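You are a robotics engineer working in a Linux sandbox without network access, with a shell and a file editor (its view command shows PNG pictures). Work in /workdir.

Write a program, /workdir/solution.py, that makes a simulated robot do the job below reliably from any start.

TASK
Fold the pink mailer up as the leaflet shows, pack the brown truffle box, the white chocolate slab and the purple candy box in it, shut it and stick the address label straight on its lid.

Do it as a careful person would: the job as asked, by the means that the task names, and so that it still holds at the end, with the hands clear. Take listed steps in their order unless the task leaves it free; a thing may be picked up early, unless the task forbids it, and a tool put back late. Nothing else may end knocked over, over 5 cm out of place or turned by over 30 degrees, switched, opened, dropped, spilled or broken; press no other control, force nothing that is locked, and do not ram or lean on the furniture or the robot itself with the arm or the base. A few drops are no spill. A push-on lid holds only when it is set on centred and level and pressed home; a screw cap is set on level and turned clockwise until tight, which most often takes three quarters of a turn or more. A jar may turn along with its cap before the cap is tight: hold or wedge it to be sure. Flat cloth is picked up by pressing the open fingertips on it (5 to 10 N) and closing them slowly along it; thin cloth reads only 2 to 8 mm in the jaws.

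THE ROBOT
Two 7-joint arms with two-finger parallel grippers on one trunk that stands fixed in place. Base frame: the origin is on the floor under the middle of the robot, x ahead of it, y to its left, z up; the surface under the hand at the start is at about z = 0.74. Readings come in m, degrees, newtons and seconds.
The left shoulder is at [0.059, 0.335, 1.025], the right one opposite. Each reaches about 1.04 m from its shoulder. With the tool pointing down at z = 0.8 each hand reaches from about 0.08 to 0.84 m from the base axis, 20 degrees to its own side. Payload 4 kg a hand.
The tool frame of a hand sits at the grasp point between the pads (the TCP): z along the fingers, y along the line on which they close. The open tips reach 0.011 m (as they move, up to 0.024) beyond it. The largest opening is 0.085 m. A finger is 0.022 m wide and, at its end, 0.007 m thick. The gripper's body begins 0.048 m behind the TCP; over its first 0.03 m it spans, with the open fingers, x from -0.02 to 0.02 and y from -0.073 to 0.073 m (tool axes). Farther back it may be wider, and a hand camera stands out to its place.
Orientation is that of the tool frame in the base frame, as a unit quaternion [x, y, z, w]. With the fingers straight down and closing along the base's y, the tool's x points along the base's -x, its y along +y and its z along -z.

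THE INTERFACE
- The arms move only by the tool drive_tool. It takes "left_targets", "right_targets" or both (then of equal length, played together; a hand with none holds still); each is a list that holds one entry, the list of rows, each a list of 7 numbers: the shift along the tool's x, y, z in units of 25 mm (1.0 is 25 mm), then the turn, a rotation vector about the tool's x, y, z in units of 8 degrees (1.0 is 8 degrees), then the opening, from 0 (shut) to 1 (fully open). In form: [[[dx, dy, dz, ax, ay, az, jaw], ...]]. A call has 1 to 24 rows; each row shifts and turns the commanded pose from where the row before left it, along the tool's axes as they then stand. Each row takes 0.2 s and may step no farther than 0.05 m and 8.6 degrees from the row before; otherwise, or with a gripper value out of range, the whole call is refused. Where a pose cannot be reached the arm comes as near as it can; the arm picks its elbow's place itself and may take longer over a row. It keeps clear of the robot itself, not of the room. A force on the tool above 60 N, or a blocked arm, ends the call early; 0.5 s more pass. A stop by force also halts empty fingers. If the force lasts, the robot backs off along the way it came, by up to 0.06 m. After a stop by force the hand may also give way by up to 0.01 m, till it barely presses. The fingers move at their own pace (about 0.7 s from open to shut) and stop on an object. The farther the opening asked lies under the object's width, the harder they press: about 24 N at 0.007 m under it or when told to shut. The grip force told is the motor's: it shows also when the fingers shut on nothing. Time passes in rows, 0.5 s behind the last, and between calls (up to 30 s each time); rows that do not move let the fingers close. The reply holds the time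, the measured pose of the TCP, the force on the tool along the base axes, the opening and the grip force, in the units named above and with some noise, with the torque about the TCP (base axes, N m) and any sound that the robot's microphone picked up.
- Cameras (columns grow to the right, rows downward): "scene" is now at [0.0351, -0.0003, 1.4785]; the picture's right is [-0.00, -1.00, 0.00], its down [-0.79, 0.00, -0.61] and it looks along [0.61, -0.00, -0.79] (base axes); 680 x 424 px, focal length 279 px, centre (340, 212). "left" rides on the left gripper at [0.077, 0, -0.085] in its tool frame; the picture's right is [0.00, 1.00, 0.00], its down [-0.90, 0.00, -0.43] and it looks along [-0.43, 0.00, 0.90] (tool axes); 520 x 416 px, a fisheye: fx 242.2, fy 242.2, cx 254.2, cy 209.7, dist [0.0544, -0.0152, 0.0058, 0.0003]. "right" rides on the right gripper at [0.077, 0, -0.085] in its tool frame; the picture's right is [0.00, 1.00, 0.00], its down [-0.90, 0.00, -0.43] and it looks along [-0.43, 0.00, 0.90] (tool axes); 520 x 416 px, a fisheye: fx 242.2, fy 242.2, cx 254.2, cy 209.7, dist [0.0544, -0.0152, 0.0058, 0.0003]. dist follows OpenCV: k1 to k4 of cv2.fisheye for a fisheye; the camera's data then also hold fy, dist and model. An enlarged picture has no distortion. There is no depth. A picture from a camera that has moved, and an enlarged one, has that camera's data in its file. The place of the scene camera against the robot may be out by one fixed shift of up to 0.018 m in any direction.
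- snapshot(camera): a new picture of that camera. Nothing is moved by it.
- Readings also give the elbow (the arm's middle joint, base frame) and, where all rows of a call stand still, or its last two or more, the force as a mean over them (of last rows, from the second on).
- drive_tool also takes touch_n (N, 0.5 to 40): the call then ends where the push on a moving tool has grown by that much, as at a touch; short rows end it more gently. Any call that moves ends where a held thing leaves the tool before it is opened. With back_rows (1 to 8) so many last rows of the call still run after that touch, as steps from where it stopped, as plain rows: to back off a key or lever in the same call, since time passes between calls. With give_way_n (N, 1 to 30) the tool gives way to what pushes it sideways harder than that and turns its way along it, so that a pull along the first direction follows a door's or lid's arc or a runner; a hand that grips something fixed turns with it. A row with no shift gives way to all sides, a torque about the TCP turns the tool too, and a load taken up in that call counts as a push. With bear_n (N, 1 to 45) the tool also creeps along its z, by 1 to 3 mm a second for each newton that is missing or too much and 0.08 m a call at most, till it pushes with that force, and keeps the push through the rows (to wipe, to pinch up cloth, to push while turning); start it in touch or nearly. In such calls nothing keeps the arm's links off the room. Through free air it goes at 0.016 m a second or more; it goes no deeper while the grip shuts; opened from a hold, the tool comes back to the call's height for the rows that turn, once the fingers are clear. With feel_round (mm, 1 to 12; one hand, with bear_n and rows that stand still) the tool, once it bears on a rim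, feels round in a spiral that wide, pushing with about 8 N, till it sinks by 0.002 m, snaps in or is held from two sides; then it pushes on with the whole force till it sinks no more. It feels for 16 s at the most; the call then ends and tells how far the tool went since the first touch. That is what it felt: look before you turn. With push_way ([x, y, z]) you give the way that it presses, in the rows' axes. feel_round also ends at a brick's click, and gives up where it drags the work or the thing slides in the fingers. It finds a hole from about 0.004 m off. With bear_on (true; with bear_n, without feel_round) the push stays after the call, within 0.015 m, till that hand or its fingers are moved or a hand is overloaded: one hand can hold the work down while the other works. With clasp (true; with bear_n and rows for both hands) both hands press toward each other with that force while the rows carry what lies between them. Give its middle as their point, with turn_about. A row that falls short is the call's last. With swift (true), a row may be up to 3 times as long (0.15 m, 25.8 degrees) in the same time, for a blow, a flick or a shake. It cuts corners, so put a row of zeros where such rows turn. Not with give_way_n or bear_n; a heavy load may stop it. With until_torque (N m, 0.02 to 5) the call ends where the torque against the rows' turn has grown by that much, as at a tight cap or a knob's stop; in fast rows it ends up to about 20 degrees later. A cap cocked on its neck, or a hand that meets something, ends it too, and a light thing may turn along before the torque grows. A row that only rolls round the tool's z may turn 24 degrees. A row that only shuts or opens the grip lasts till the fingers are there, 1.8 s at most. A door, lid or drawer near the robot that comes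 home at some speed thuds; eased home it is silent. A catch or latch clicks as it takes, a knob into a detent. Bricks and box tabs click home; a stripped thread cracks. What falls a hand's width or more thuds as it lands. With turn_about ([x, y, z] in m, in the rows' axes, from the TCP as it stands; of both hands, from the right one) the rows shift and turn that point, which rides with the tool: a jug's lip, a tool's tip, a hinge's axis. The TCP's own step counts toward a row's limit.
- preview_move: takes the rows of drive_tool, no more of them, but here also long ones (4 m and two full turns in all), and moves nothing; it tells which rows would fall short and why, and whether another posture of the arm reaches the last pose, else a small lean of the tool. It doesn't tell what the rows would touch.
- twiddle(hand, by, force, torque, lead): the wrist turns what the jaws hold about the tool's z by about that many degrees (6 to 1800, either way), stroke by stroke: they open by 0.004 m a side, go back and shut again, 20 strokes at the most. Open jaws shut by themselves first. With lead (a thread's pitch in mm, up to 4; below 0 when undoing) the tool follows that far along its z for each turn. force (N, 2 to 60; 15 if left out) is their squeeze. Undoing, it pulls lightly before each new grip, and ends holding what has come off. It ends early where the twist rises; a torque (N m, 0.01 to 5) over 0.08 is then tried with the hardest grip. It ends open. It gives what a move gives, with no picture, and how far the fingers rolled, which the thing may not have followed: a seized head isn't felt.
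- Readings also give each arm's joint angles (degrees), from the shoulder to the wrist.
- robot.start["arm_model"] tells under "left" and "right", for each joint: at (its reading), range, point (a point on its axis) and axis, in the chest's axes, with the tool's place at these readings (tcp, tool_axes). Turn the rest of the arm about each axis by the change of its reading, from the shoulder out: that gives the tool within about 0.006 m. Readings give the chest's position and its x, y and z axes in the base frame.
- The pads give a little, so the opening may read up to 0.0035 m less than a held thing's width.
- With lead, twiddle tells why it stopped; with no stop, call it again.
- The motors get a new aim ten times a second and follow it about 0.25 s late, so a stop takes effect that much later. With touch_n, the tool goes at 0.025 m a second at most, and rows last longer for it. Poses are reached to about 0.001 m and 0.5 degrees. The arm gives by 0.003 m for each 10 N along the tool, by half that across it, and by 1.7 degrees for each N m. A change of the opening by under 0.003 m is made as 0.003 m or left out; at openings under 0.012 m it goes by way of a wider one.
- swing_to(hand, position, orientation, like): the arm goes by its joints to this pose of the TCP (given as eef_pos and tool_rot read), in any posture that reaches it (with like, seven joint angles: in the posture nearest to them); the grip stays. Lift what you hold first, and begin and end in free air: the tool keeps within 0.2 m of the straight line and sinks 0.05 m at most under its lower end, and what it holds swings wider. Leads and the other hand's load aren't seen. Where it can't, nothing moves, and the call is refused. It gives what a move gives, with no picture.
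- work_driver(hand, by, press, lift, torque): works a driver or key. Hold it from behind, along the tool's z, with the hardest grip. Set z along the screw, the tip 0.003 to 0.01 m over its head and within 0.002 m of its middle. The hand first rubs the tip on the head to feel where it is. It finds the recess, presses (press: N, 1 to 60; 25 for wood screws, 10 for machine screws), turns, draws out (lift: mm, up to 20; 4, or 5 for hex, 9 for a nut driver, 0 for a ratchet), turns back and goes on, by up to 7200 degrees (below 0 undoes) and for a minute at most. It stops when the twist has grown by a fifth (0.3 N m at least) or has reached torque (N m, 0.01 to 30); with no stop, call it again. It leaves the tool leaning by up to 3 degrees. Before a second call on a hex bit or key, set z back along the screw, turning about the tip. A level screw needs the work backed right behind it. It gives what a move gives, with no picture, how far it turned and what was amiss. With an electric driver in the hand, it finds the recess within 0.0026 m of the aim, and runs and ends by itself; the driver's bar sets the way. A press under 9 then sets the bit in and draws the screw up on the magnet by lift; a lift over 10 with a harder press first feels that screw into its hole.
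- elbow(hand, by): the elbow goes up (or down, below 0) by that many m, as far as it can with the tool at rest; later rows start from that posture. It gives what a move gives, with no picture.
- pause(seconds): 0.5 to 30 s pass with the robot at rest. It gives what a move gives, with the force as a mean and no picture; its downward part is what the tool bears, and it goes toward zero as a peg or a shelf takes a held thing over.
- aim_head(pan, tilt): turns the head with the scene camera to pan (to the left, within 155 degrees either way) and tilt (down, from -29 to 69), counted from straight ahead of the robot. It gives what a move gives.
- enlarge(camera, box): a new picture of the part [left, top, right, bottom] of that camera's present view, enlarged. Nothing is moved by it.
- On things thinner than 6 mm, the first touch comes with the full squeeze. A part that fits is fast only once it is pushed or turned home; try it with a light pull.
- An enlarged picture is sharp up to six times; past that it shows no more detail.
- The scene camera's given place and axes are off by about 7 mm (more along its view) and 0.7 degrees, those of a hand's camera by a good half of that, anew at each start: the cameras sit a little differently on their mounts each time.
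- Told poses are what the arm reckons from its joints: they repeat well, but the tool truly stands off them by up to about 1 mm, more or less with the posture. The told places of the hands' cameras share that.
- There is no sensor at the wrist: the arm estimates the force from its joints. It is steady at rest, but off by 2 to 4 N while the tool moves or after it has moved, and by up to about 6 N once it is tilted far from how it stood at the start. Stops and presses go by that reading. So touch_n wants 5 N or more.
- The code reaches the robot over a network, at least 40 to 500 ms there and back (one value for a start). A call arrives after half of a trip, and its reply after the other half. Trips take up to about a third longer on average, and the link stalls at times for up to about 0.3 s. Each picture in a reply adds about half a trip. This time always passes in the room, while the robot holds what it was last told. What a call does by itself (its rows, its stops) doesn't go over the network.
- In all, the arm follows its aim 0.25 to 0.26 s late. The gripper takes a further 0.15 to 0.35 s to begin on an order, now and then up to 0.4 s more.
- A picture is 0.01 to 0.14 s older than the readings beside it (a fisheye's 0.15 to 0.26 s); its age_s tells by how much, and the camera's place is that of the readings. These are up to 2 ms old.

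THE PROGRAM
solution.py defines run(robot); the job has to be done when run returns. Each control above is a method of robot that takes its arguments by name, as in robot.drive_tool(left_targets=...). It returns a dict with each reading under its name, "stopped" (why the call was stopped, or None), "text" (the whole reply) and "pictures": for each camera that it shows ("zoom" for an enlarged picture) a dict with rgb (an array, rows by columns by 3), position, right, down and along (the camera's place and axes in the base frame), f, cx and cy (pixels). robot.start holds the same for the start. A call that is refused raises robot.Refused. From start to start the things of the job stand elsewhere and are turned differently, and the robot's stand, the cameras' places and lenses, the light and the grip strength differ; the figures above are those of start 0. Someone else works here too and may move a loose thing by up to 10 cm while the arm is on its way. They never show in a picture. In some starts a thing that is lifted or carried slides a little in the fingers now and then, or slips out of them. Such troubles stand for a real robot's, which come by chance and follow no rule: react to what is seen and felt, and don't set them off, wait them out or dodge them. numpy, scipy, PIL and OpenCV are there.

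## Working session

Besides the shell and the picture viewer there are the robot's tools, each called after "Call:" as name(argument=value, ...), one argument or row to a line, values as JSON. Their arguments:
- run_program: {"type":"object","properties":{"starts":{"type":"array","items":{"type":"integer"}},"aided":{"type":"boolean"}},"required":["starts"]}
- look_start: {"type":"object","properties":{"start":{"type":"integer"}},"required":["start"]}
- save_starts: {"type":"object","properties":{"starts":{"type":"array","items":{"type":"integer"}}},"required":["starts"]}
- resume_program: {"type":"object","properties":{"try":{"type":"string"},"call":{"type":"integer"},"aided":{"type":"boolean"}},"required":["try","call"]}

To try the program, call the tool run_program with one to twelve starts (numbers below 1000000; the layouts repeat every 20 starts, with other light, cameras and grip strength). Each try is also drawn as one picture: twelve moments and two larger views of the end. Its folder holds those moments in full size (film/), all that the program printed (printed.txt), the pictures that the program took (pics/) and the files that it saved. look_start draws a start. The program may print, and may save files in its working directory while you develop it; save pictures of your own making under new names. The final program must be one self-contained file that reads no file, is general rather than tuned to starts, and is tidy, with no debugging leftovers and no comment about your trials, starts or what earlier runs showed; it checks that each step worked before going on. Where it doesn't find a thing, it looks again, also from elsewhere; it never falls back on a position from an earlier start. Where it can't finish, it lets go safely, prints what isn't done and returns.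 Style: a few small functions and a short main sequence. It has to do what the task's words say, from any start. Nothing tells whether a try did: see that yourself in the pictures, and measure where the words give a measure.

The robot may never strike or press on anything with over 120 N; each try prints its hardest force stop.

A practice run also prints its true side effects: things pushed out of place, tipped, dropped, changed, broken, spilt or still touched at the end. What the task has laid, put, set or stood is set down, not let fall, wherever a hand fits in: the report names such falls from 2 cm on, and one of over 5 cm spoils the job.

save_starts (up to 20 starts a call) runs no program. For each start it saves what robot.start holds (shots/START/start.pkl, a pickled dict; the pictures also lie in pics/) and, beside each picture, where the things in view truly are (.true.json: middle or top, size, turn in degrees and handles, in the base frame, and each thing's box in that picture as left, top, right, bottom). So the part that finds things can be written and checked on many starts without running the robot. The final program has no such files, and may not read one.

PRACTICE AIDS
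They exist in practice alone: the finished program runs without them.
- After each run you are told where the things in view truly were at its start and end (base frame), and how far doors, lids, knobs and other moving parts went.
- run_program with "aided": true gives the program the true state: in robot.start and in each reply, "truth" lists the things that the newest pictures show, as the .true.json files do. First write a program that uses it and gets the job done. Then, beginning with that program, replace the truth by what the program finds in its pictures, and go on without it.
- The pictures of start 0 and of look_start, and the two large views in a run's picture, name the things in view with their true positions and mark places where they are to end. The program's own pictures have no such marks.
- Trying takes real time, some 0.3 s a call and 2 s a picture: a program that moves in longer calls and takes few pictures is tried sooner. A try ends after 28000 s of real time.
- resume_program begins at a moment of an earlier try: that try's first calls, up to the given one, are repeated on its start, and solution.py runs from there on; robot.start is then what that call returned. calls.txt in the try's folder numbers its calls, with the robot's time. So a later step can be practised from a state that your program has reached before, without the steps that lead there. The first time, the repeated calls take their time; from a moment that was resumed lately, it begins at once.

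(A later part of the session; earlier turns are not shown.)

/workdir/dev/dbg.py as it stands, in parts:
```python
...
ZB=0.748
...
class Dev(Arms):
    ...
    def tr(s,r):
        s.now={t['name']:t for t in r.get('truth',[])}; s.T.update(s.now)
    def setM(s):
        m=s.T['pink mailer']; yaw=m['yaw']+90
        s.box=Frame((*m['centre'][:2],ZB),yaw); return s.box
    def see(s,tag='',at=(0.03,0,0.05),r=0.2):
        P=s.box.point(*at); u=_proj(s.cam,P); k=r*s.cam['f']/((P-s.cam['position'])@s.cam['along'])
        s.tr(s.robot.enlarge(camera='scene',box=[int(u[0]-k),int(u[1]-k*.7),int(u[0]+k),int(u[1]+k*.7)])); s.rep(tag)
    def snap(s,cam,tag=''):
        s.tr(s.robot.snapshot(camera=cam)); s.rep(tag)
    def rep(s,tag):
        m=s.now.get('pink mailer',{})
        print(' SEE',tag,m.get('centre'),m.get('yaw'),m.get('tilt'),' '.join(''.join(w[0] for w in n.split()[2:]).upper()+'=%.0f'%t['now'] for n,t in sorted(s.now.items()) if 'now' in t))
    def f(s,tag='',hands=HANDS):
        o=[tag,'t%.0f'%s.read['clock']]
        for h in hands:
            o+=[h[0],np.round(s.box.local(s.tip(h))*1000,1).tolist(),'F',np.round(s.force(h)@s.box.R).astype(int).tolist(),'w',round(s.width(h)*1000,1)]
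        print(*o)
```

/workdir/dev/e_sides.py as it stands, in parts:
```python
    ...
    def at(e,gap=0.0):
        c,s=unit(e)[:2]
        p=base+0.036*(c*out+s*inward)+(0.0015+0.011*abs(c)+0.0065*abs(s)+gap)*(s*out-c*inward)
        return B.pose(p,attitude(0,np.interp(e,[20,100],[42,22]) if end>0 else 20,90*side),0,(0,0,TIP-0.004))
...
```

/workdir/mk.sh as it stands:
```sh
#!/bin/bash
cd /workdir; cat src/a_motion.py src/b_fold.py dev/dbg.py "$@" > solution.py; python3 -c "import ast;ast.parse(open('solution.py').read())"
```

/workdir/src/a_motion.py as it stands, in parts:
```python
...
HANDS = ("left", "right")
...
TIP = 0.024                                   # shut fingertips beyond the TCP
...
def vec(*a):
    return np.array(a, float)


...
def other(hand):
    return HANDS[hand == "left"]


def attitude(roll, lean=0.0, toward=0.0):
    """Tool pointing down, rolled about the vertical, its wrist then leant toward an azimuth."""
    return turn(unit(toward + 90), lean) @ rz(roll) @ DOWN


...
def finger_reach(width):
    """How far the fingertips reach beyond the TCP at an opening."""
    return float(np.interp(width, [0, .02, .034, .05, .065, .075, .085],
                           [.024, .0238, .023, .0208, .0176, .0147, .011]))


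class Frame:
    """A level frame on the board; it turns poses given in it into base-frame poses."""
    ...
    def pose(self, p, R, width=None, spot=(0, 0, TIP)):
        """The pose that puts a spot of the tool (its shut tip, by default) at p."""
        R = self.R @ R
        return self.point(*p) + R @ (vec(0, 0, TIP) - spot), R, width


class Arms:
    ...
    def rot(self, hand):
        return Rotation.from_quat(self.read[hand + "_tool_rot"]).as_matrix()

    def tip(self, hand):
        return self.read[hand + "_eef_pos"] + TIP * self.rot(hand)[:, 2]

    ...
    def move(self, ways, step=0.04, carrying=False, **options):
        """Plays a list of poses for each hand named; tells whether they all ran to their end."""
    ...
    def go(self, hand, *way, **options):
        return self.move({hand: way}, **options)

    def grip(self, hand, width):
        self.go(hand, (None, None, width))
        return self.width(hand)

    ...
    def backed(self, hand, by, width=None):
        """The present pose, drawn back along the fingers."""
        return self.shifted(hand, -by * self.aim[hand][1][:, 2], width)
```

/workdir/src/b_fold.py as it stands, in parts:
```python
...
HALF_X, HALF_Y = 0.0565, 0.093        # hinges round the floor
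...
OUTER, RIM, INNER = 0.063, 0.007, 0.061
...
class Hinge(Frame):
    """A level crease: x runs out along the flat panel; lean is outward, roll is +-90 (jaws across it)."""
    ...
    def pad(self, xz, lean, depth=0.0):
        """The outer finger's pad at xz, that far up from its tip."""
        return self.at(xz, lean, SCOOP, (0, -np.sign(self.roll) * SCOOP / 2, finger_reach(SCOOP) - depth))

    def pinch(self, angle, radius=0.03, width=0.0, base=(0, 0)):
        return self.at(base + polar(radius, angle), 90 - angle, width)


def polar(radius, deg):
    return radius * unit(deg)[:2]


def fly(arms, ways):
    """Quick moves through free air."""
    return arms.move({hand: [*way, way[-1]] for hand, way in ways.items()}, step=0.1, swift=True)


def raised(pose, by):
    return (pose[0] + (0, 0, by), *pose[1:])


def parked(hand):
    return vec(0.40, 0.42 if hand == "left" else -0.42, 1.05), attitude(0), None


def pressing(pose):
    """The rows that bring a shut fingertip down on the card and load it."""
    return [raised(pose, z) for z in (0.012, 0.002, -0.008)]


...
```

```bash
cd /workdir; cat dev/dbg.py; cat dev/e_walls.py; cat dev/e_sides.py; cat dev/sheet.py; cat dev/times.sh
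```

```text
# ---------------- development helpers (truth) ----------------
ZB=0.748
def _proj(c,P):
    d=np.asarray(P,float)-c['position']; z=d@c['along']
    return np.stack([c['cx']+c['f']*(d@c['right'])/z,c['cy']+c['f']*(d@c['down'])/z],-1)
class Dev(Arms):
    def __init__(s,robot):
        s.T={}; s.calls=0; super().__init__(robot)
        r=robot.snapshot(camera='scene'); s.tr(r); s.cam=r['pictures']['scene']; s.setM()
    def note(s,r):
        super().note(r)
        notes=[l for l in r['text'].split('\n') if l and not l.startswith(('clock','left_','right_','chest','head','left joints','right joints'))]
        if notes: print('NOTE',' | '.join(notes)[:300], [np.round(s.read[h+'_joint angles']).tolist() for h in HANDS if h+' hand out' in r['text']])
        return r
    def tr(s,r):
        s.now={t['name']:t for t in r.get('truth',[])}; s.T.update(s.now)
    def setM(s):
        m=s.T['pink mailer']; yaw=m['yaw']+90
        s.box=Frame((*m['centre'][:2],ZB),yaw); return s.box
    def see(s,tag='',at=(0.03,0,0.05),r=0.2):
        P=s.box.point(*at); u=_proj(s.cam,P); k=r*s.cam['f']/((P-s.cam['position'])@s.cam['along'])
        s.tr(s.robot.enlarge(camera='scene',box=[int(u[0]-k),int(u[1]-k*.7),int(u[0]+k),int(u[1]+k*.7)])); s.rep(tag)
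    def snap(s,cam,tag=''):
        s.tr(s.robot.snapshot(camera=cam)); s.rep(tag)
    def rep(s,tag):
        m=s.now.get('pink mailer',{})
        print(' SEE',tag,m.get('centre'),m.get('yaw'),m.get('tilt'),' '.join(''.join(w[0] for w in n.split()[2:]).upper()+'=%.0f'%t['now'] for n,t in sorted(s.now.items()) if 'now' in t))
    def f(s,tag='',hands=HANDS):
        o=[tag,'t%.0f'%s.read['clock']]
        for h in hands:
            o+=[h[0],np.round(s.box.local(s.tip(h))*1000,1).tolist(),'F',np.round(s.force(h)@s.box.R).astype(int).tolist(),'w',round(s.width(h)*1000,1)]
        print(*o)
def front_wall(a,B,peak):
    H,Wk='left','right'; Y=-0.03
    G=Hinge(B,-HALF_X,Y,180,-90); hold=B.pose((-0.01,Y,0),attitude(180,35,0),0)
    s=G.pad((WALL+0.007,0),8)
    fly(a,{H:[raised(hold,0.15),raised(hold,0.04)],Wk:[raised(s,0.15),raised(s,0.03)]})
    print('lifted',lift_edge(a,Wk,G,WALL,52,0.011,hold)); a.f('lift')
    a.go(Wk,G.pad((0.05,0.045),12),G.pad((0.068,0.03),16),G.pad((0.066,0.007),20),
      *[G.pad(polar(WALL-0.003,t),l,d) for t,l,d in ((22,20,.014),(32,20,.015),(44,18,.018),(58,14,.022),(72,8,.028))],G.pinch(90,width=0.02),G.pinch(90),G.pinch(90),G.pinch(90),step=0.02); a.f('pinch')
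    fly(a,{H:[a.backed(H,0.06),parked(H)]})
    a.go(Wk,*[G.pinch(t,base=vec(0,-0.002)) for t in np.linspace(90,peak,9)[1:]]); a.f(peak,[Wk]); a.snap('right','peak')
    a.go(Wk,*[G.pinch(t) for t in np.linspace(peak,90,8)[1:]]); a.grip(Wk,0.025); a.go(Wk,G.pinch(90,0.12,0.025)); a.snap('right','rest')
def back_wall(a,B,push,peak):
    H,Wk='right','left'; Y=0.03
    hold=B.pose((0,0.115,0),attitude(-90,40,90),0)
    G=Hinge(B,HALF_X+BACK+LID,Y,0,90); K=Hinge(B,HALF_X,Y,0,90)
    s=G.pad((FLAP+0.007,0),8)
    fly(a,{H:[raised(hold,0.15),raised(hold,0.04)],Wk:[raised(s,0.15),raised(s,0.03)]})
    print('lifted',lift_edge(a,Wk,G,FLAP,50,push,hold)); a.f('lift')
    a.go(Wk,G.pad((0.046,0.04),16),G.pad((0.064,0.028),28),G.pad((0.062,0.006),40),
      *[G.pad(polar(FLAP-0.002,t),l,d) for t,l,d in ((22,40,.014),(32,40,.02))],G.pinch(48,0.028,0.02),*[G.pinch(48,0.028)]*3,step=0.02); a.f('pinch'); a.snap('left','pinch')
    pin=lambda b,l,f,w=0:K.pinch(b+l+f,0.028,w,polar(BACK,b)+polar(LID,b+l))
    a.go(Wk,*[pin(98*t,15*min(1,4*t),48-58*t) for t in np.linspace(0,1,13)[1:]]); a.f('swing'); a.snap('left','swing')
    a.go(Wk,*[pin(b,15,-10) for b in (88,78,68)]); a.grip(Wk,0.03)
    def Q(t,gap=0.0,r=0.052):
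        return K.at(polar(r,t)+polar(0.0075+gap,t-90),np.interp(t,[60,90,140],[68,55,30]),0,vec(0,0,TIP-0.005))
    fly(a,{Wk:[a.backed(Wk,0.06),K.at((0.25,0.22),50,0),K.at((0.2,0.1),68,0)]}); a.snap('left','rest1')
    a.go(Wk,Q(52,0.01),*[Q(t) for t in np.linspace(56,peak,13)]); a.f('peak'); a.snap('left','peak')
    a.go(Wk,*[Q(t) for t in np.linspace(peak,80,8)[1:]],K.at((0.15,0.1),60,0)); a.snap('left','rest')
    fly(a,{H:[a.backed(H,0.05),B.pose((0,0.2,0.25),attitude(-90,20,90),0),parked(H)],Wk:[K.at((0.2,0.25),30,0),parked(Wk)]}); a.see('end')
def run(robot):
    a=Dev(robot); B=a.box
    front_wall(a,B,142)
    B=a.setM()
    back_wall(a,B,0.009,146)
def carry(a,B,path):
    Wk='right'; Y=-0.03
    G=Hinge(B,-HALF_X,Y,180,-90)
    fly(a,{Wk:[G.pinch(90,0.2,0.05),G.pinch(90,0.09,0.05)]})
    a.go(Wk,G.pinch(90,0.03,0.05)); a.grip(Wk,0); a.f('pinch',[Wk])
    a.go(Wk,*[Hinge(Frame((x,y,ZB),yaw),-HALF_X,Y,180,-90).pinch(90) for x,y,yaw in path],step=0.03); a.grip(Wk,0.05)
    fly(a,{Wk:[a.shifted(Wk,vec(0,0,0.15))]}); a.snap('right','carried')
def ear_way(B,side,end,wall,peak):
    # side +1 left; end +1 back
    out=vec(0,side,0); up=vec(end*np.cos(np.radians(wall)),0,np.sin(np.radians(wall))); inward=vec(-end*up[2],0,end*up[0])
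    base=vec(end*HALF_X,side*EAR_Y,CARD/2)+0.022*up
    def at(e,gap=0.0):
        c,s=unit(e)[:2]
        p=base+0.036*(c*out+s*inward)+(0.0015+0.011*abs(c)+0.0065*abs(s)+gap)*(s*out-c*inward)
        return B.pose(p,attitude(0,np.interp(e,[20,100],[42,22]) if end>0 else 20,90*side),0,(0,0,TIP-0.004))
    return at
def ears(a,B,side,walls,peak=150):
    Wk='left' if side>0 else 'right'; H=other(Wk)
    hold=B.pose((-0.008,-0.04*side,0),attitude(0,28,-90*side),0)
    E={e:ear_way(B,side,e,w,peak) for e,w in zip((-1,1),walls)}
    s=E[-1](0,0.015)
    fly(a,{H:[raised(hold,0.2),raised(hold,0.05)],Wk:[raised(s,0.2),raised(s,0.06)]})
    a.move({H:pressing(hold),Wk:[s]})
    for end in (-1,1):
        at=E[end]
        a.go(Wk,*[at(e) for e in np.linspace(0,peak,9)],*[at(peak)]*12); a.f('ear',[Wk]); a.snap(Wk,'peak')
        a.go(Wk,*[at(e) for e in (120,90,60)],B.pose((0,0.17*side,0.04),attitude(0,35,90*side),0))
        if end<0: a.go(Wk,B.pose((0.09,0.17*side,0.04),attitude(0,42,90*side),0),E[1](0,0.015))
    a.snap(Wk,'ears')
def side_wall(a,B,side):
    Wk='left' if side>0 else 'right'
    X=-0.004
    G=Hinge(B,X,side*(HALF_Y+OUTER+RIM),90*side,-90*side); K=Hinge(B,X,side*HALF_Y,90*side,-90*side)
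    s=G.pad((INNER+0.007,0),8)
    a.go(Wk,raised(s,0.06),raised(s,0.02),step=0.045)
    print('lifted',lift_edge(a,Wk,G,INNER,50,0.009,None)); a.f('lift',[Wk])
    a.go(Wk,G.pad((0.05,0.04),16),G.pad((0.07,0.028),28),K.at((0.15,0.03),40,0),K.at((0.145,0.02),46,0),K.at((0.14,0.008),46,0),K.at((0.14,0.008),46,0)); a.snap(Wk,'lip')
    a.go(Wk,*[K.at((x,z),l,0) for x,z,l in ((0.122,0.009,46),(0.112,0.025,50),(0.09,0.042,50),(0.05,0.047,42),(0.02,0.047,30),(0.003,0.047,22))],step=0.015); a.f('outer',[Wk]); a.snap(Wk,'outer')
    a.go(Wk,*[K.at((x,z),l,0) for x,z,l in ((0.006,0.085,20),(-0.005,0.095,15),(-0.025,0.092,10),(-0.04,0.075,5),(-0.044,0.062,0))],step=0.012); a.f('over',[Wk]); a.see('over',at=(0,0.06*side,0.04),r=0.13)
    def astride(w,z): return K.at((0.0035-w/2,z),0,w,(0,0,finger_reach(w)))
    def inner(w,x,z): return K.at((x+w/2,z),0,w,(0,0,finger_reach(w)))
    a.go(Wk,*[inner(w,-0.042,0.066) for w in (0.015,0.03,0.048,0.048,0.048)]); a.snap(Wk,'open')
    a.go(Wk,*[astride(w,z) for w,z in ((0.046,0.055),(0.045,0.045),(0.043,0.035),(0.037,0.028),(0.03,0.023),(0.022,0.02))]); a.f('down',[Wk]); a.snap(Wk,'down')
    a.go(Wk,*[K.at((-0.0035,0.02),0,w) for w in (0.014,0.006,0,0,0)]); a.f('squeeze',[Wk]); a.snap(Wk,'squeezed')
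    a.grip(Wk,0.03); a.go(Wk,K.at((-0.0035,0.14),0,0.03)); a.snap(Wk,'done'); a.see('done',r=0.15)
def run(robot):
    a=Dev(robot); B=a.box
    carry(a,B,[(0.49,-0.02,60),(0.43,-0.03,25),(0.42,-0.06,0)]); B=a.setM()
    ears(a,B,1,(72,68)); B=a.setM()
    side_wall(a,B,1)
import sys,glob,cv2,numpy as np
d=sorted(glob.glob('runs/*'))[-1] if len(sys.argv)<2 or sys.argv[1]=='-' else sorted(glob.glob('runs/'+sys.argv[1]+'*'))[-1]
f=[x for x in sorted(glob.glob(d+'/pics/*.png')) if '/000_' not in x]
sel=sys.argv[2] if len(sys.argv)>2 else '1:'
f=eval('f['+sel+']') if ':' in sel else [f[int(i)] for i in sel.split(',')]
cols=int(sys.argv[3]) if len(sys.argv)>3 else 3
w=int(sys.argv[4]) if len(sys.argv)>4 else 440; h=int(w*0.66)
ims=[]
for x in f:
    im=cv2.imread(x); k=min(w/im.shape[1],h/im.shape[0]); im=cv2.resize(im,None,fx=k,fy=k,interpolation=cv2.INTER_AREA)
    o=np.zeros((h,w,3),np.uint8); o[:im.shape[0],:im.shape[1]]=im[:h,:w]
    cv2.putText(o,x.split('/')[-1][:-4],(3,14),0,0.5,(0,255,255),1); ims.append(o)
while len(ims)%cols: ims.append(np.zeros((h,w,3),np.uint8))
cv2.imwrite('pics/s.png',np.vstack([np.hstack(ims[i:i+cols]) for i in range(0,len(ims),cols)]))
print(d,len(f))
for d in $(ls -d runs/* | tail -${1:-1}); do s=$(stat -c %Y $d/solution.py); p=$(stat -c %Y $d/printed.txt); f=$(stat -c %Y $d/film); echo $d $(date -d @$s +%T) run $((p-s))s film $((f-p))s calls $(wc -l < $d/calls.txt) pics $(ls $d/pics/*.png | wc -l) sim $(tail -1 $d/calls.txt); done
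```

View /workdir/start0/pics/000_scene.png

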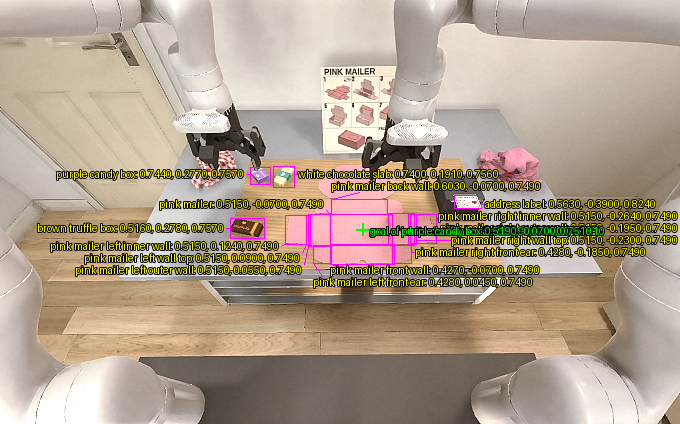

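```bash
cd /workdir; ls pics runs runs/027_start9 runs/027_start9/pics; cat runs/027_start9/printed.txt; cat runs/027_start9/calls.txt | tail -40
```

```text
pics:
all0.png
all12.png
all18.png
all6.png
g.png
s.png
top.png

runs:
002_start4
003_start4
004_start4
005_start4
006_start4
007_start4
008_start4
009_start4
010_start4
011_start4
012_start4
013_start4
014_start4
015_start4
016_start4
017_start4
018_start4
019_start4
020_start9
021_start0
021_start2
021_start29
021_start9
022_start9
023_start2
023_start49
023_start9
024_start9
025_start9
026_start9
027_start9

runs/027_start9:
calls.txt
film
film.png
pics
printed.txt
solution.py

runs/027_start9/pics:
044_zoom.json
044_zoom.png
046_scene.json
046_scene.png
055_right.json
055_right.png
061_left.json
061_left.png
066_left.json
066_left.png
068_left.json
068_left.png
075_left.json
075_left.png
078_left.json
078_left.png
080_zoom.json
080_zoom.png
082_left.json
082_left.png
085_left.json
085_left.png
087_left.json
087_left.png
090_left.json
090_left.png
091_zoom.json
091_zoom.png
pinch t80 r [-57.9, -29.7, 30.5] F [1, 0, -1] w 2.9
NOTE right hand out of reach, approached as far as the arm can: row 13 (row 13: joint 1, 7 at its end (1 is at the shoulder); short by 0.006 m and 5.0 degrees) [[175.0, -50.0, 118.0, 117.0, 58.0, 52.0, -176.0]]
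 SEE carried [0.424, -0.056, 0.749] -85.0 0 BW=59 FW=72 LFE=-1 LLW=0 L=-0 RBE=-1 RFE=-1 RLW=0 ROW=0 TF=8
ear t98 l [-34.3, 65.4, 28.9] F [2, -2, -1] w 0.0
 SEE peak [0.424, -0.056, 0.749] -85.0 0 BW=59 FW=67 LBE=-1 LFE=146 LOW=0 LWT=1 RBE=-1 RFE=-1 ROW=0 RWT=0
ear t108 l [36.5, 65.5, 29.7] F [2, -1, -1] w 0.0
 SEE peak [0.424, -0.056, 0.749] -85.0 0 BW=61 FW=66 LBE=143 LFE=81 LLW=0 LOW=0 LWT=1 RBE=-1 RFE=-1 ROW=0
 SEE ears [0.424, -0.056, 0.749] -85.0 0 BW=60 FW=66 LBE=80 LFE=81 LIW=0 LOW=0 LWT=1 RBE=-1 RFE=-1 ROW=0
lifted True
lift t116 l [-4.3, 178.1, 44.5] F [0, 10, 6] w 51.2
 SEE lip [0.424, -0.056, 0.749] -85.0 0 BW=60 FW=66 LIW=15 LOW=-0 LWT=0 RBE=-1 RFE=-1 RIW=-0 ROW=0 RWT=0
outer t122 l [-3.8, 96.1, 49.5] F [1, -2, -1] w 0.0
 SEE outer [0.424, -0.056, 0.749] -85.0 0 BW=60 FW=66 LBE=80 LFE=81 LIW=62 LOW=1 LWT=0 RBE=-1 RFE=-1 ROW=0
over t125 l [-3.5, 50.0, 63.4] F [0, 1, -1] w 0.0
 SEE over [0.424, -0.056, 0.749] -85.0 0 BW=60 FW=66 LBE=80 LFE=81 LOW=1 L=-0 RBE=-1 RFE=-1 ROW=0 RWT=0
 SEE open [0.424, -0.056, 0.749] -85.0 0 BW=60 FW=66 LBE=80 LFE=81 LIW=62 LOW=1 RBE=-1 RFE=-1 ROW=0 RWT=0
down t129 l [3.5, 86.8, 24.8] F [10, 2, 4] w 22.7
 SEE down [0.424, -0.056, 0.749] -85.0 0 BW=60 FW=82 LBE=80 LFE=77 LIW=62 LOW=1 LWT=0 RBE=-1 RFE=-1 ROW=0
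squeeze t131 l [3.8, 89.7, 25.4] F [11, 0, 4] w 0.0
 SEE squeezed [0.424, -0.056, 0.749] -85.0 0 BW=60 FW=81 LBE=80 LFE=88 LIW=62 LOW=1 LWT=0 RBE=-1 RFE=-1 ROW=0
 SEE done [0.424, -0.056, 0.749] -85.0 0 BW=60 FW=72 LBE=80 LFE=81 LLW=0 RBE=-1 RFE=-1 RIW=-0 ROW=0 RWT=0
 SEE done [0.424, -0.056, 0.749] -85.0 0 BW=60 FW=72 LBE=80 LFE=81 LLW=0 RBE=-1 RFE=-1 RIW=-0 ROW=0 RWT=0
32 70.3 s enlarge
33 71.5 s pause
34 71.6 s snapshot
35 77.0 s drive_tool
36 78.0 s drive_tool
37 79.6 s drive_tool
38 82.9 s drive_tool
39 84.3 s drive_tool
40 85.5 s drive_tool
41 85.6 s snapshot
42 92.2 s drive_tool
43 93.5 s drive_tool
44 98.3 s drive_tool
45 98.4 s snapshot
46 100.9 s drive_tool
47 103.3 s drive_tool
48 108.1 s drive_tool
49 108.2 s snapshot
50 110.0 s drive_tool
51 110.1 s snapshot
52 111.9 s drive_tool
53 113.1 s drive_tool
54 114.3 s drive_tool
55 116.3 s drive_tool
56 118.8 s drive_tool
57 118.8 s snapshot
58 122.1 s drive_tool
59 122.2 s snapshot
60 125.3 s drive_tool
61 125.4 s enlarge
62 127.1 s drive_tool
63 127.2 s snapshot
64 129.2 s drive_tool
65 129.3 s snapshot
66 131.3 s drive_tool
67 131.4 s snapshot
68 133.3 s drive_tool
69 134.5 s drive_tool
70 134.6 s snapshot
71 134.8 s enlarge
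```

```bash
cd /workdir; python3 dev/sheet.py 027 5: 3 440; ls runs/027_start9/film; ls runs/002_start4/pics | head -30
```

```text
runs/027_start9 9
00_16s.png
01_29s.png
02_34s.png
03_47s.png
04_56s.png
05_72s.png
06_77s.png
07_92s.png
08_98s.png
09_114s.png
10_122s.png
11_135s.png
000_left.json
000_left.png
000_right.json
000_right.png
000_scene.json
000_scene.png
001_zoom.json
001_zoom.png
002_zoom.json
002_zoom.png
003_zoom.json
003_zoom.png
004_zoom.json
004_zoom.png
005_zoom.json
005_zoom.png
006_zoom.json
006_zoom.png
007_zoom.json
007_zoom.png
```

View /workdir/pics/s.png

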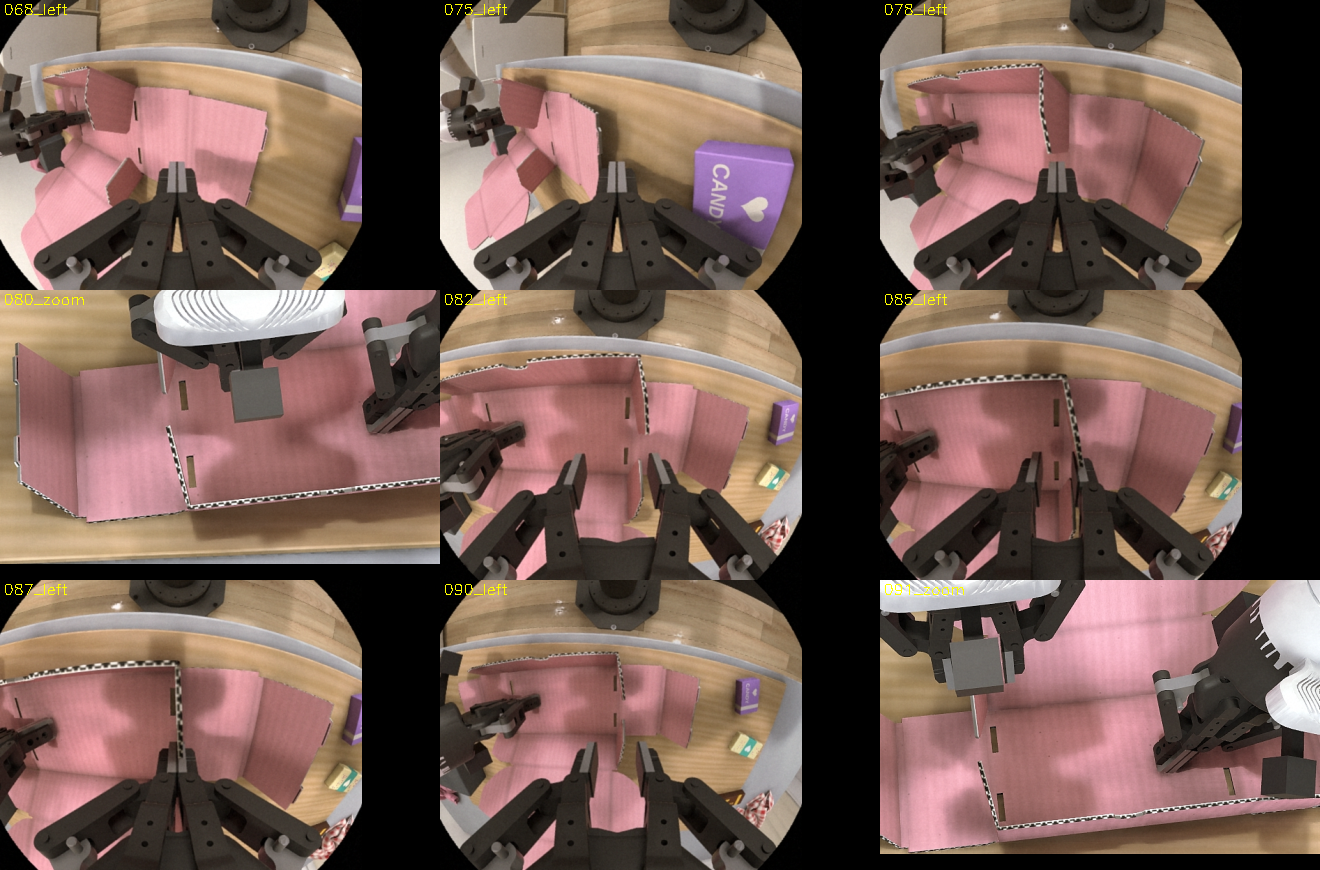

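```bash
cd /workdir; cat >> dev/dbg.py <<'EOF'
def _log(s,tag,hands=HANDS):
    s.f(tag,hands); s.tr(s.read); s.rep(tag)
Dev.log=_log
EOF
cat > dev/e1.py <<'EOF'
def run(robot):
    a=Dev(robot); B=a.box=Frame((0.424,-0.056,ZB),5); side=1
    Wk='left'; H='right'
    hold=B.pose((-0.008,-0.04*side,0),attitude(0,28,-90*side),0)
    a.aim[H]=raised(hold,-0.008); a.aim[H]=(a.tip(H),a.rot(H),0)
    X=-0.004
    G=Hinge(B,X,side*(HALF_Y+OUTER+RIM),90*side,-90*side); K=Hinge(B,X,side*HALF_Y,90*side,-90*side)
    a.go(Wk,K.at((0.15,0.03),40,0),G.pad((0.07,0.028),28),G.pad((0.07,0.028),28),G.pad((0.067,0.006),40)); a.log('pre')
    a.go(Wk,*[G.pad(polar(INNER-0.002,t),l,d) for t,l,d in ((18,40,.012),(32,40,.02))],G.pinch(48,0.033,0.02),*[G.pinch(48,0.033)]*3,step=0.02); a.log('pinch'); a.snap(Wk,'pinch')
    pin=lambda o,phi,w=0:K.pinch(phi,0.033,w,polar(OUTER+RIM,o))
    a.go(Wk,*[pin(45*t,48+45*t) for t in np.linspace(0,1,7)[1:]]); a.log('half',[Wk]); a.snap(Wk,'half')
    a.go(Wk,*[pin(45+45*t,93+17*t) for t in np.linspace(0,1,7)[1:]],*[pin(90,110)]*8); a.log('up'); a.see('up',at=(0,0.06*side,0.04),r=0.15)
    a.go(Wk,*[pin(o,phi) for o,phi in ((75,100),(60,88))]); a.grip(Wk,0.03); a.go(Wk,a.backed(Wk,0.05),K.at((0.11,0.15),20,0)); a.log('rest',[Wk]); a.snap(Wk,'rest')
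    def Q(t,gap=0.0,r=0.052,lean=None):
        return K.at(polar(r,t)+polar(0.0075+gap,t-90),np.interp(t,[40,90],[52,20]),0,vec(0,0,TIP-0.005))
    a.go(Wk,K.at((0.13,0.07),45,0),Q(35,0.008),*[Q(t) for t in (45,55,65,75,85,90)]); a.log('outer',[Wk]); a.snap(Wk,'outer')
    for x,z,l in ((0.004,0.075,20),(-0.008,0.088,15),(-0.025,0.088,10),(-0.04,0.075,5),(-0.044,0.064,0)):
        a.go(Wk,K.at((x,z),l,0),step=0.01); a.log('over',[Wk])
    a.see('over',at=(0,0.06*side,0.04),r=0.13)
    def astride(w,z): return K.at((0.0035-w/2,z),0,w,(0,0,finger_reach(w)))
    def inner(w,x,z): return K.at((x+w/2,z),0,w,(0,0,finger_reach(w)))
    a.go(Wk,*[inner(w,-0.042,0.07) for w in (0.015,0.03,0.048,0.048,0.048)]); a.snap(Wk,'open')
    for w,z in ((0.046,0.055),(0.045,0.045),(0.043,0.035),(0.037,0.028),(0.03,0.023),(0.022,0.02)):
        a.go(Wk,astride(w,z),step=0.01); a.log('down',[Wk])
    a.snap(Wk,'down')
    a.go(Wk,*[K.at((-0.0035,0.02),0,w) for w in (0.014,0.006,0,0,0)]); a.log('squeeze',[Wk]); a.snap(Wk,'squeezed')
    a.grip(Wk,0.03); a.go(Wk,K.at((-0.0035,0.14),0,0.03)); a.snap(Wk,'done'); a.see('done',r=0.15)
EOF
./mk.sh dev/e1.py
```

```text
(no output)
```

Call:
resume_program(
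  try="027_start9",
  call=57,
  aided=true,
)

```text
start 9: the program ran to its end; ended at 160 s after 37 calls; force stops 0; side effects: gift mailer is still touched; picture: runs/028_start9/film.png
truly, at the start (base frame, m): pink mailer middle [0.549, -0.051, 0.749], turned 0.0 degrees; brown truffle box middle [0.639, 0.343, 0.757], turned 98.0 degrees; pink mailer inside top [0.549, -0.047, 0.751], turned 0.0 degrees; white chocolate slab middle [0.476, 0.308, 0.756], turned -105.0 degrees; purple candy box middle [0.374, 0.26, 0.757], turned 17.0 degrees; address label middle [0.513, -0.34, 0.824], turned -90.0 degrees; pink mailer front wall middle [0.55, -0.139, 0.749], turned to 0.0 degrees (shut 90.0, open 0.0); pink mailer left front ear middle [0.435, -0.138, 0.749], turned to -0.0 degrees (shut 90.0, open 0.0); parcel board middle [0.56, -0.02, 0.744], turned -90.0 degrees; pink mailer left outer wall middle [0.424, -0.052, 0.749], turned to -0.0 degrees (shut 90.0, open 0.0); pink mailer right front ear middle [0.665, -0.137, 0.749], turned to -0.0 degrees (shut 90.0, open 0.0); pink mailer left wall top middle [0.389, -0.052, 0.749], turned to -0.0 degrees (shut 90.0, open 0.0); pink mailer right outer wall middle [0.674, -0.05, 0.749], turned to 0.0 degrees (shut 90.0, open 0.0); pink mailer back wall middle [0.548, 0.037, 0.749], turned to -0.0 degrees (shut 90.0, open 0.0); label feeder middle [0.571, -0.34, 0.785], turned -90.0 degrees; pink mailer left back ear middle [0.433, 0.035, 0.749], turned to 0.0 degrees (shut 90.0, open 0.0)
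truly, at the end (base frame, m): pink mailer middle [0.425, -0.056, 0.749], turned -85.0 degrees; brown truffle box middle [0.64, 0.343, 0.757], turned 98.0 degrees; pink mailer inside top [0.429, -0.056, 0.751], turned -85.0 degrees; white chocolate slab middle [0.477, 0.308, 0.756], turned -105.0 degrees; purple candy box middle [0.375, 0.26, 0.757], turned 17.0 degrees; address label middle [0.514, -0.34, 0.824], turned -90.0 degrees; pink mailer right outer wall middle [0.435, -0.181, 0.75], turned to 0.6 degrees (shut 90.0, open 0.0); pink mailer front wall middle [0.354, -0.062, 0.777], turned to 62.2 degrees (shut 90.0, open 0.0); pink mailer left inner wall middle [0.417, 0.049, 0.827], turned to 64.2 degrees (shut 90.0, open 0.0); pink mailer right front ear middle [0.364, -0.177, 0.776], turned to -1.0 degrees (shut 90.0, open 0.0); pink mailer back wall middle [0.497, -0.051, 0.777], turned to 60.7 degrees (shut 90.0, open 0.0); pink mailer right back ear middle [0.506, -0.165, 0.776], turned to -0.8 degrees (shut 90.0, open 0.0); pink mailer right wall top middle [0.438, -0.216, 0.75], turned to 0.0 degrees (shut 90.0, open 0.0); pink mailer left wall top middle [0.415, 0.073, 0.805], turned to 21.7 degrees (shut 90.0, open 0.0); pink mailer left front ear middle [0.369, 0.033, 0.788], turned to 81.3 degrees (shut 90.0, open 0.0); pink mailer left lid wing middle [0.531, 0.058, 0.853], turned to 0.1 degrees (shut 90.0, open 0.0)
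truly, parts that move: pink mailer front wall turns from 90 (shut) to 0 (open) degrees: 0 at the start, 0 to 89.9 on the way, 62.2 at the end; pink mailer left front ear turns from 90 (shut) to 0 (open) degrees: -0 at the start, -1 to 146 on the way, 81.3 at the end; pink mailer left outer wall turns from 90 (shut) to 0 (open) degrees: -0 at the start, -0.1 to 102.4 on the way, 55.9 at the end; pink mailer right front ear turns from 90 (shut) to 0 (open) degrees: -0 at the start, -1 to -0 on the way, -1 at the end; pink mailer left wall top turns from 90 (shut) to 0 (open) degrees: -0 at the start, -0 to 46 on the way, 21.7 at the end; pink mailer right outer wall turns from 90 (shut) to 0 (open) degrees: 0 at the start, 0 to 2.2 on the way, 0.6 at the end; pink mailer back wall turns from 90 (shut) to 0 (open) degrees: -0 at the start, -0 to 65.3 on the way, 60.7 at the end; pink mailer left back ear turns from 90 (shut) to 0 (open) degrees: 0 at the start, -0.8 to 143.4 on the way, 79.9 at the end
 [1, 0, -1] w 0.0
 SEE over [0.425, -0.056, 0.749] -85.0 0 BW=60 FW=66 LBE=95 LFE=96 LIW=21 LOW=93 LWT=6 RBE=-1 RFE=-1 ROW=1
over t143 l [-3.4, 67.5, 89.9] F [1, 1, -1] w 0.0
 SEE over [0.425, -0.056, 0.749] -85.0 0 BW=60 FW=65 LBE=107 LFE=111 LIW=26 LOW=99 LWT=9 RBE=-1 RFE=-1 ROW=1
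over t144 l [-3.3, 53.1, 77.7] F [1, 1, 1] w 0.0
 SEE over [0.425, -0.056, 0.749] -85.0 0 BW=59 FW=64 LBE=114 LFE=121 LIW=36 LOW=102 LWT=25 RBE=-1 RFE=-1 ROW=1
over t145 l [-3.1, 48.1, 66.6] F [0, -1, 1] w 0.0
 SEE over [0.425, -0.056, 0.749] -85.0 0 BW=58 FW=62 LBE=116 LFE=122 LIW=37 LOW=102 LWT=44 RBE=-1 RFE=-1 ROW=1
 SEE over [0.425, -0.056, 0.749] -85.0 0 BW=58 FW=62 LBE=116 LFE=122 LIW=37 LOW=102 LWT=44 RBE=-1 RFE=-1 ROW=1
 SEE open [0.425, -0.056, 0.749] -85.0 0 BW=57 FW=62 LBE=99 LFE=100 LIW=38 LOW=93 LWT=46 RBE=-1 RFE=-1 ROW=1
down t148 l [-3.1, 72.4, 56.6] F [0, -2, 3] w 45.6
 SEE down [0.425, -0.056, 0.749] -85.0 0 BW=57 FW=62 LBE=96 LFE=97 LIW=77 LOW=93 LWT=28 RBE=-1 RFE=-1 ROW=1
down t149 l [-3.0, 72.8, 48.3] F [0, 0, 7] w 47.2
 SEE down [0.425, -0.056, 0.749] -85.0 0 BW=57 FW=62 LBE=91 LFE=91 LIW=100 LOW=90 LWT=17 RBE=-1 RFE=-1 ROW=1
down t150 l [-2.9, 73.1, 45.0] F [-3, 1, 19] w 47.2
 SEE down [0.425, -0.056, 0.749] -85.0 0 BW=58 FW=62 LBE=90 LFE=90 LIW=104 LOW=90 LWT=18 RBE=-1 RFE=-1 ROW=1
down t151 l [-2.9, 74.5, 44.3] F [-5, 2, 28] w 43.5
 SEE down [0.425, -0.056, 0.749] -85.0 0 BW=58 FW=62 LBE=90 LFE=90 LIW=107 LOW=90 LWT=19 RBE=-1 RFE=-1 ROW=1
down t152 l [-2.7, 77.0, 45.0] F [-6, 6, 42] w 37.1
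 SEE down [0.425, -0.056, 0.749] -85.0 0 BW=59 FW=62 LBE=90 LFE=90 LIW=108 LOW=90 LWT=21 RBE=-1 RFE=-1 ROW=1
down t153 l [-2.9, 79.5, 45.6] F [-5, 3, 46] w 31.2
 SEE down [0.425, -0.056, 0.749] -85.0 0 BW=59 FW=62 LBE=89 LFE=89 LIW=110 LOW=89 LWT=23 RBE=-1 RFE=-1 ROW=1
 SEE down [0.425, -0.056, 0.749] -85.0 0 BW=59 FW=62 LBE=89 LFE=89 LIW=110 LOW=89 LWT=23 RBE=-1 RFE=-1 ROW=1
squeeze t155 l [-2.5, 79.9, 44.3] F [-5, -4, 41] w 30.4
 SEE squeeze [0.425, -0.056, 0.749] -85.0 0 BW=60 FW=62 LBE=90 LFE=90 LIW=111 LOW=90 LWT=24 RBE=-1 RFE=-1 ROW=1
 SEE squeezed [0.425, -0.056, 0.749] -85.0 0 BW=60 FW=62 LBE=90 LFE=90 LIW=111 LOW=90 LWT=24 RBE=-1 RFE=-1 ROW=1
NOTE stopped in row 3 (left hand): the held thing left the tool; the commanded pose is now the measured one []
 SEE done [0.425, -0.056, 0.749] -85.0 0 BW=61 FW=62 LFE=81 LIW=64 LLW=0 LWT=22 RBE=-1 RFE=-1 ROW=1 RWT=0
 SEE done [0.425, -0.056, 0.749] -85.0 0 BW=61 FW=62 LFE=81 LIW=64 LLW=0 LWT=22 RBE=-1 RFE=-1 ROW=1 RWT=0
```

```bash
cd /workdir; head -24 runs/028_start9/printed.txt; python3 dev/sheet.py 028 1: 4 330
```

```text
pre t122 l [-4.5, 207.8, 22.0] F [1, -2, -1] w 49.9 r [-7.5, -38.8, 3.4] F [-4, 0, 24] w 0.0
 SEE pre [0.424, -0.056, 0.749] -85.0 0 BW=60 FW=66 LFE=81 LIW=15 LOW=0 LWT=0 RBE=-1 RFE=-1 ROW=0 RWT=0
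pinch t125 l [-4.1, 181.4, 27.6] F [2, -8, 0] w 2.9 r [-7.5, -38.7, 3.4] F [-3, 1, 23] w 0.0
 SEE pinch [0.424, -0.056, 0.749] -85.0 0 BW=60 FW=66 LFE=81 LIW=33 LOW=4 LWT=9 RBE=-1 RFE=-1 ROW=0 RWT=0
 SEE pinch [0.424, -0.056, 0.749] -85.0 0 BW=60 FW=66 LFE=81 LIW=33 LOW=4 LWT=9 RBE=-1 RFE=-1 ROW=0 RWT=0
half t127 l [-4.1, 138.4, 82.1] F [3, -3, -9] w 3.2
 SEE half [0.424, -0.056, 0.75] -85.0 0 BW=60 FW=66 LBE=80 LFE=81 LIW=34 LOW=48 LWT=10 RBE=-1 RFE=-1 ROW=0
 SEE half [0.424, -0.056, 0.75] -85.0 0 BW=60 FW=66 LBE=80 LFE=81 LIW=34 LOW=48 LWT=10 RBE=-1 RFE=-1 ROW=0
up t130 l [-3.4, 81.7, 102.7] F [0, 2, -9] w 3.2 r [-6.8, -38.6, 4.7] F [-2, 2, 25] w 0.0
 SEE up [0.425, -0.056, 0.752] -86.0 2 BW=60 FW=66 LBE=90 LFE=90 LIW=16 LOW=90 LWT=2 RBE=-1 RFE=-1 ROW=2
 SEE up [0.425, -0.056, 0.752] -86.0 2 BW=60 FW=66 LBE=90 LFE=90 LIW=16 LOW=90 LWT=2 RBE=-1 RFE=-1 ROW=2
rest t136 l [-3.4, 202.2, 151.3] F [2, -1, -1] w 0.0
 SEE rest [0.425, -0.056, 0.749] -85.0 0 BW=60 FW=66 LFE=81 LIW=16 LWT=1 RBE=-1 RFE=-1 RIW=-0 ROW=1 RWT=0
 SEE rest [0.425, -0.056, 0.749] -85.0 0 BW=60 FW=66 LFE=81 LIW=16 LWT=1 RBE=-1 RFE=-1 RIW=-0 ROW=1 RWT=0
outer t139 l [-3.5, 98.4, 48.2] F [2, 2, -2] w 0.0
 SEE outer [0.425, -0.056, 0.749] -85.0 0 BW=60 FW=66 LBE=98 LFE=100 LIW=15 LOW=94 LWT=1 RBE=-1 RFE=-1 ROW=1
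 SEE outer [0.425, -0.056, 0.749] -85.0 0 BW=60 FW=66 LBE=99 LFE=101 LIW=15 LOW=94 LWT=1 RBE=-1 RFE=-1 ROW=1
over t141 l [-3.5, 96.4, 76.7] F [1, 0, -2] w 0.0
 SEE over [0.425, -0.056, 0.749] -85.0 0 BW=60 FW=66 LBE=91 LFE=91 LIW=16 LOW=91 LWT=3 RBE=-1 RFE=-1 ROW=1
over t142 l [-3.3, 84.6, 89.5] F [1, 0, -1] w 0.0
 SEE over [0.425, -0.056, 0.749] -85.0 0 BW=60 FW=66 LBE=95 LFE=96 LIW=21 LOW=93 LWT=6 RBE=-1 RFE=-1 ROW=1
over t143 l [-3.4, 67.5, 89.9] F [1, 1, -1] w 0.0
 SEE over [0.425, -0.056, 0.749] -85.0 0 BW=60 FW=65 LBE=107 LFE=111 LIW=26 LOW=99 LWT=9 RBE=-1 RFE=-1 ROW=1
over t144 l [-3.3, 53.1, 77.7] F [1, 1, 1] w 0.0
runs/028_start9 12
```

View /workdir/pics/s.png

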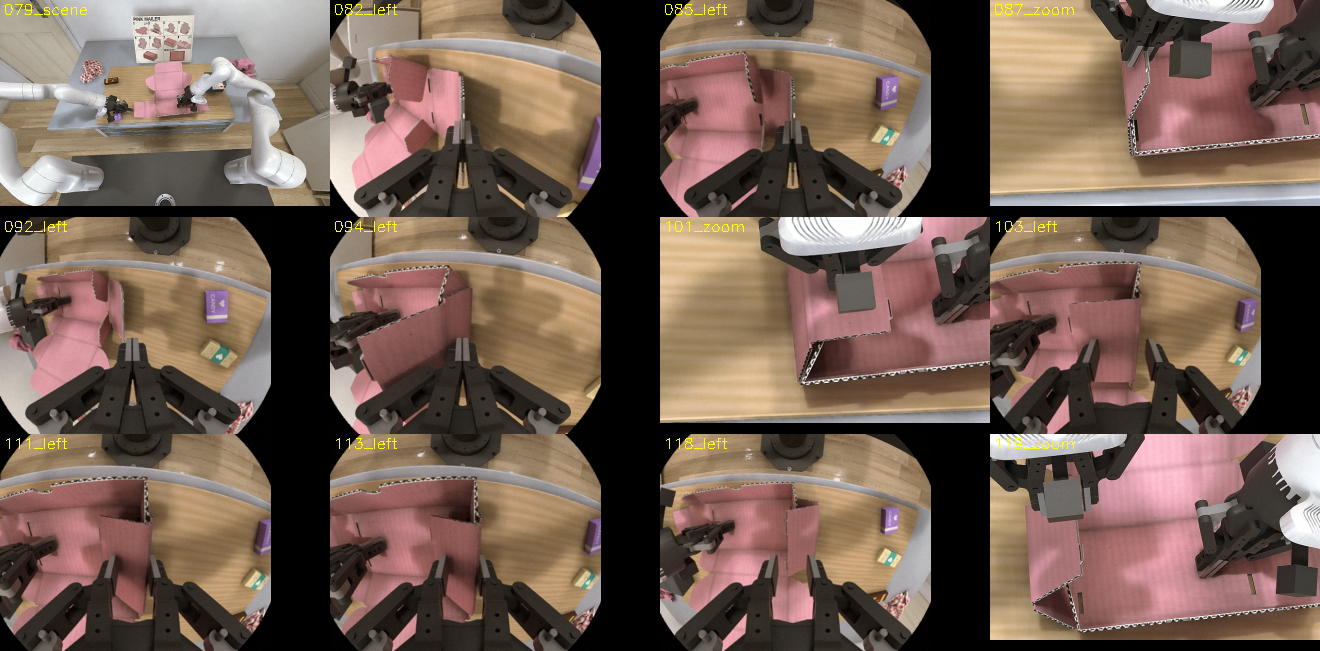

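```bash
cd /workdir
cat > dev/e2.py <<'EOF'
def press_wall(a,B,end,start,peak,Y):
    Wk='left' if end>0 else 'right'; H=other(Wk)
    hold=B.pose((0,0.115,0),attitude(-90,40,90),0)
    K=Hinge(B,end*HALF_X,Y,90-90*end,90*end)
    def Q(t,gap=0.0,r=0.05):
        lean=np.interp(t,[60,90,140,165],[62,50,28,15])
        return K.at(polar(r,t)+polar(np.interp(t,[90,160],[0.0075,0.004])+gap,t-90),lean,0,vec(0,0,TIP-np.interp(t,[90,160],[0.005,0.002])))
    fly(a,{H:[raised(hold,0.2),raised(hold,0.04)],Wk:[K.at((0.2,0.2),40,0),K.at((0.14,0.08),60,0)]})
    a.move({H:pressing(hold),Wk:[Q(start,0.012)]})
    a.go(Wk,*[Q(t) for t in np.linspace(start,peak,13)]); a.log('peak'); a.snap(Wk,'peak')
    a.go(Wk,*[Q(peak)]*10); a.log('held',[Wk])
    a.go(Wk,*[Q(t) for t in np.linspace(peak,85,6)[1:]],K.at((0.1,0.1),50,0)); a.log('rest',[Wk])
    fly(a,{H:[a.backed(H,0.06),B.pose((0,0.2,0.25),attitude(-90,20,90),0)],Wk:[K.at((0.2,0.25),30,0)]})
def carry(a,B,path):
    Wk='right'; Y=-0.03
    G=Hinge(B,-HALF_X,Y,180,-90)
    fly(a,{Wk:[G.pinch(80,0.2,0.05),G.pinch(80,0.09,0.05)],'left':[parked('left')]})
    a.go(Wk,G.pinch(80,0.035,0.04)); a.grip(Wk,0); a.log('pinch',[Wk])
    a.go(Wk,*[Hinge(Frame((x,y,ZB),yaw),-HALF_X,Y,180,-90).pinch(80,0.035) for x,y,yaw in path],step=0.03); a.grip(Wk,0.04)
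    fly(a,{Wk:[a.backed(Wk,0.15)]}); a.snap('right','carried')
def run(robot):
    a=Dev(robot); B=a.box
    press_wall(a,B,-1,65,163,-0.02); B=a.setM()
    fly(a,{'left':[parked('left')]})
    press_wall(a,B,1,55,163,0.02); a.see('both'); B=a.setM()
    fly(a,{'left':[parked('left')],'right':[parked('right')]})
    carry(a,B,[(0.49,-0.02,60),(0.44,-0.03,25),(0.44,-0.04,5)]); a.see('carried')
EOF
./mk.sh dev/e2.py
```

```text
(no output)
```

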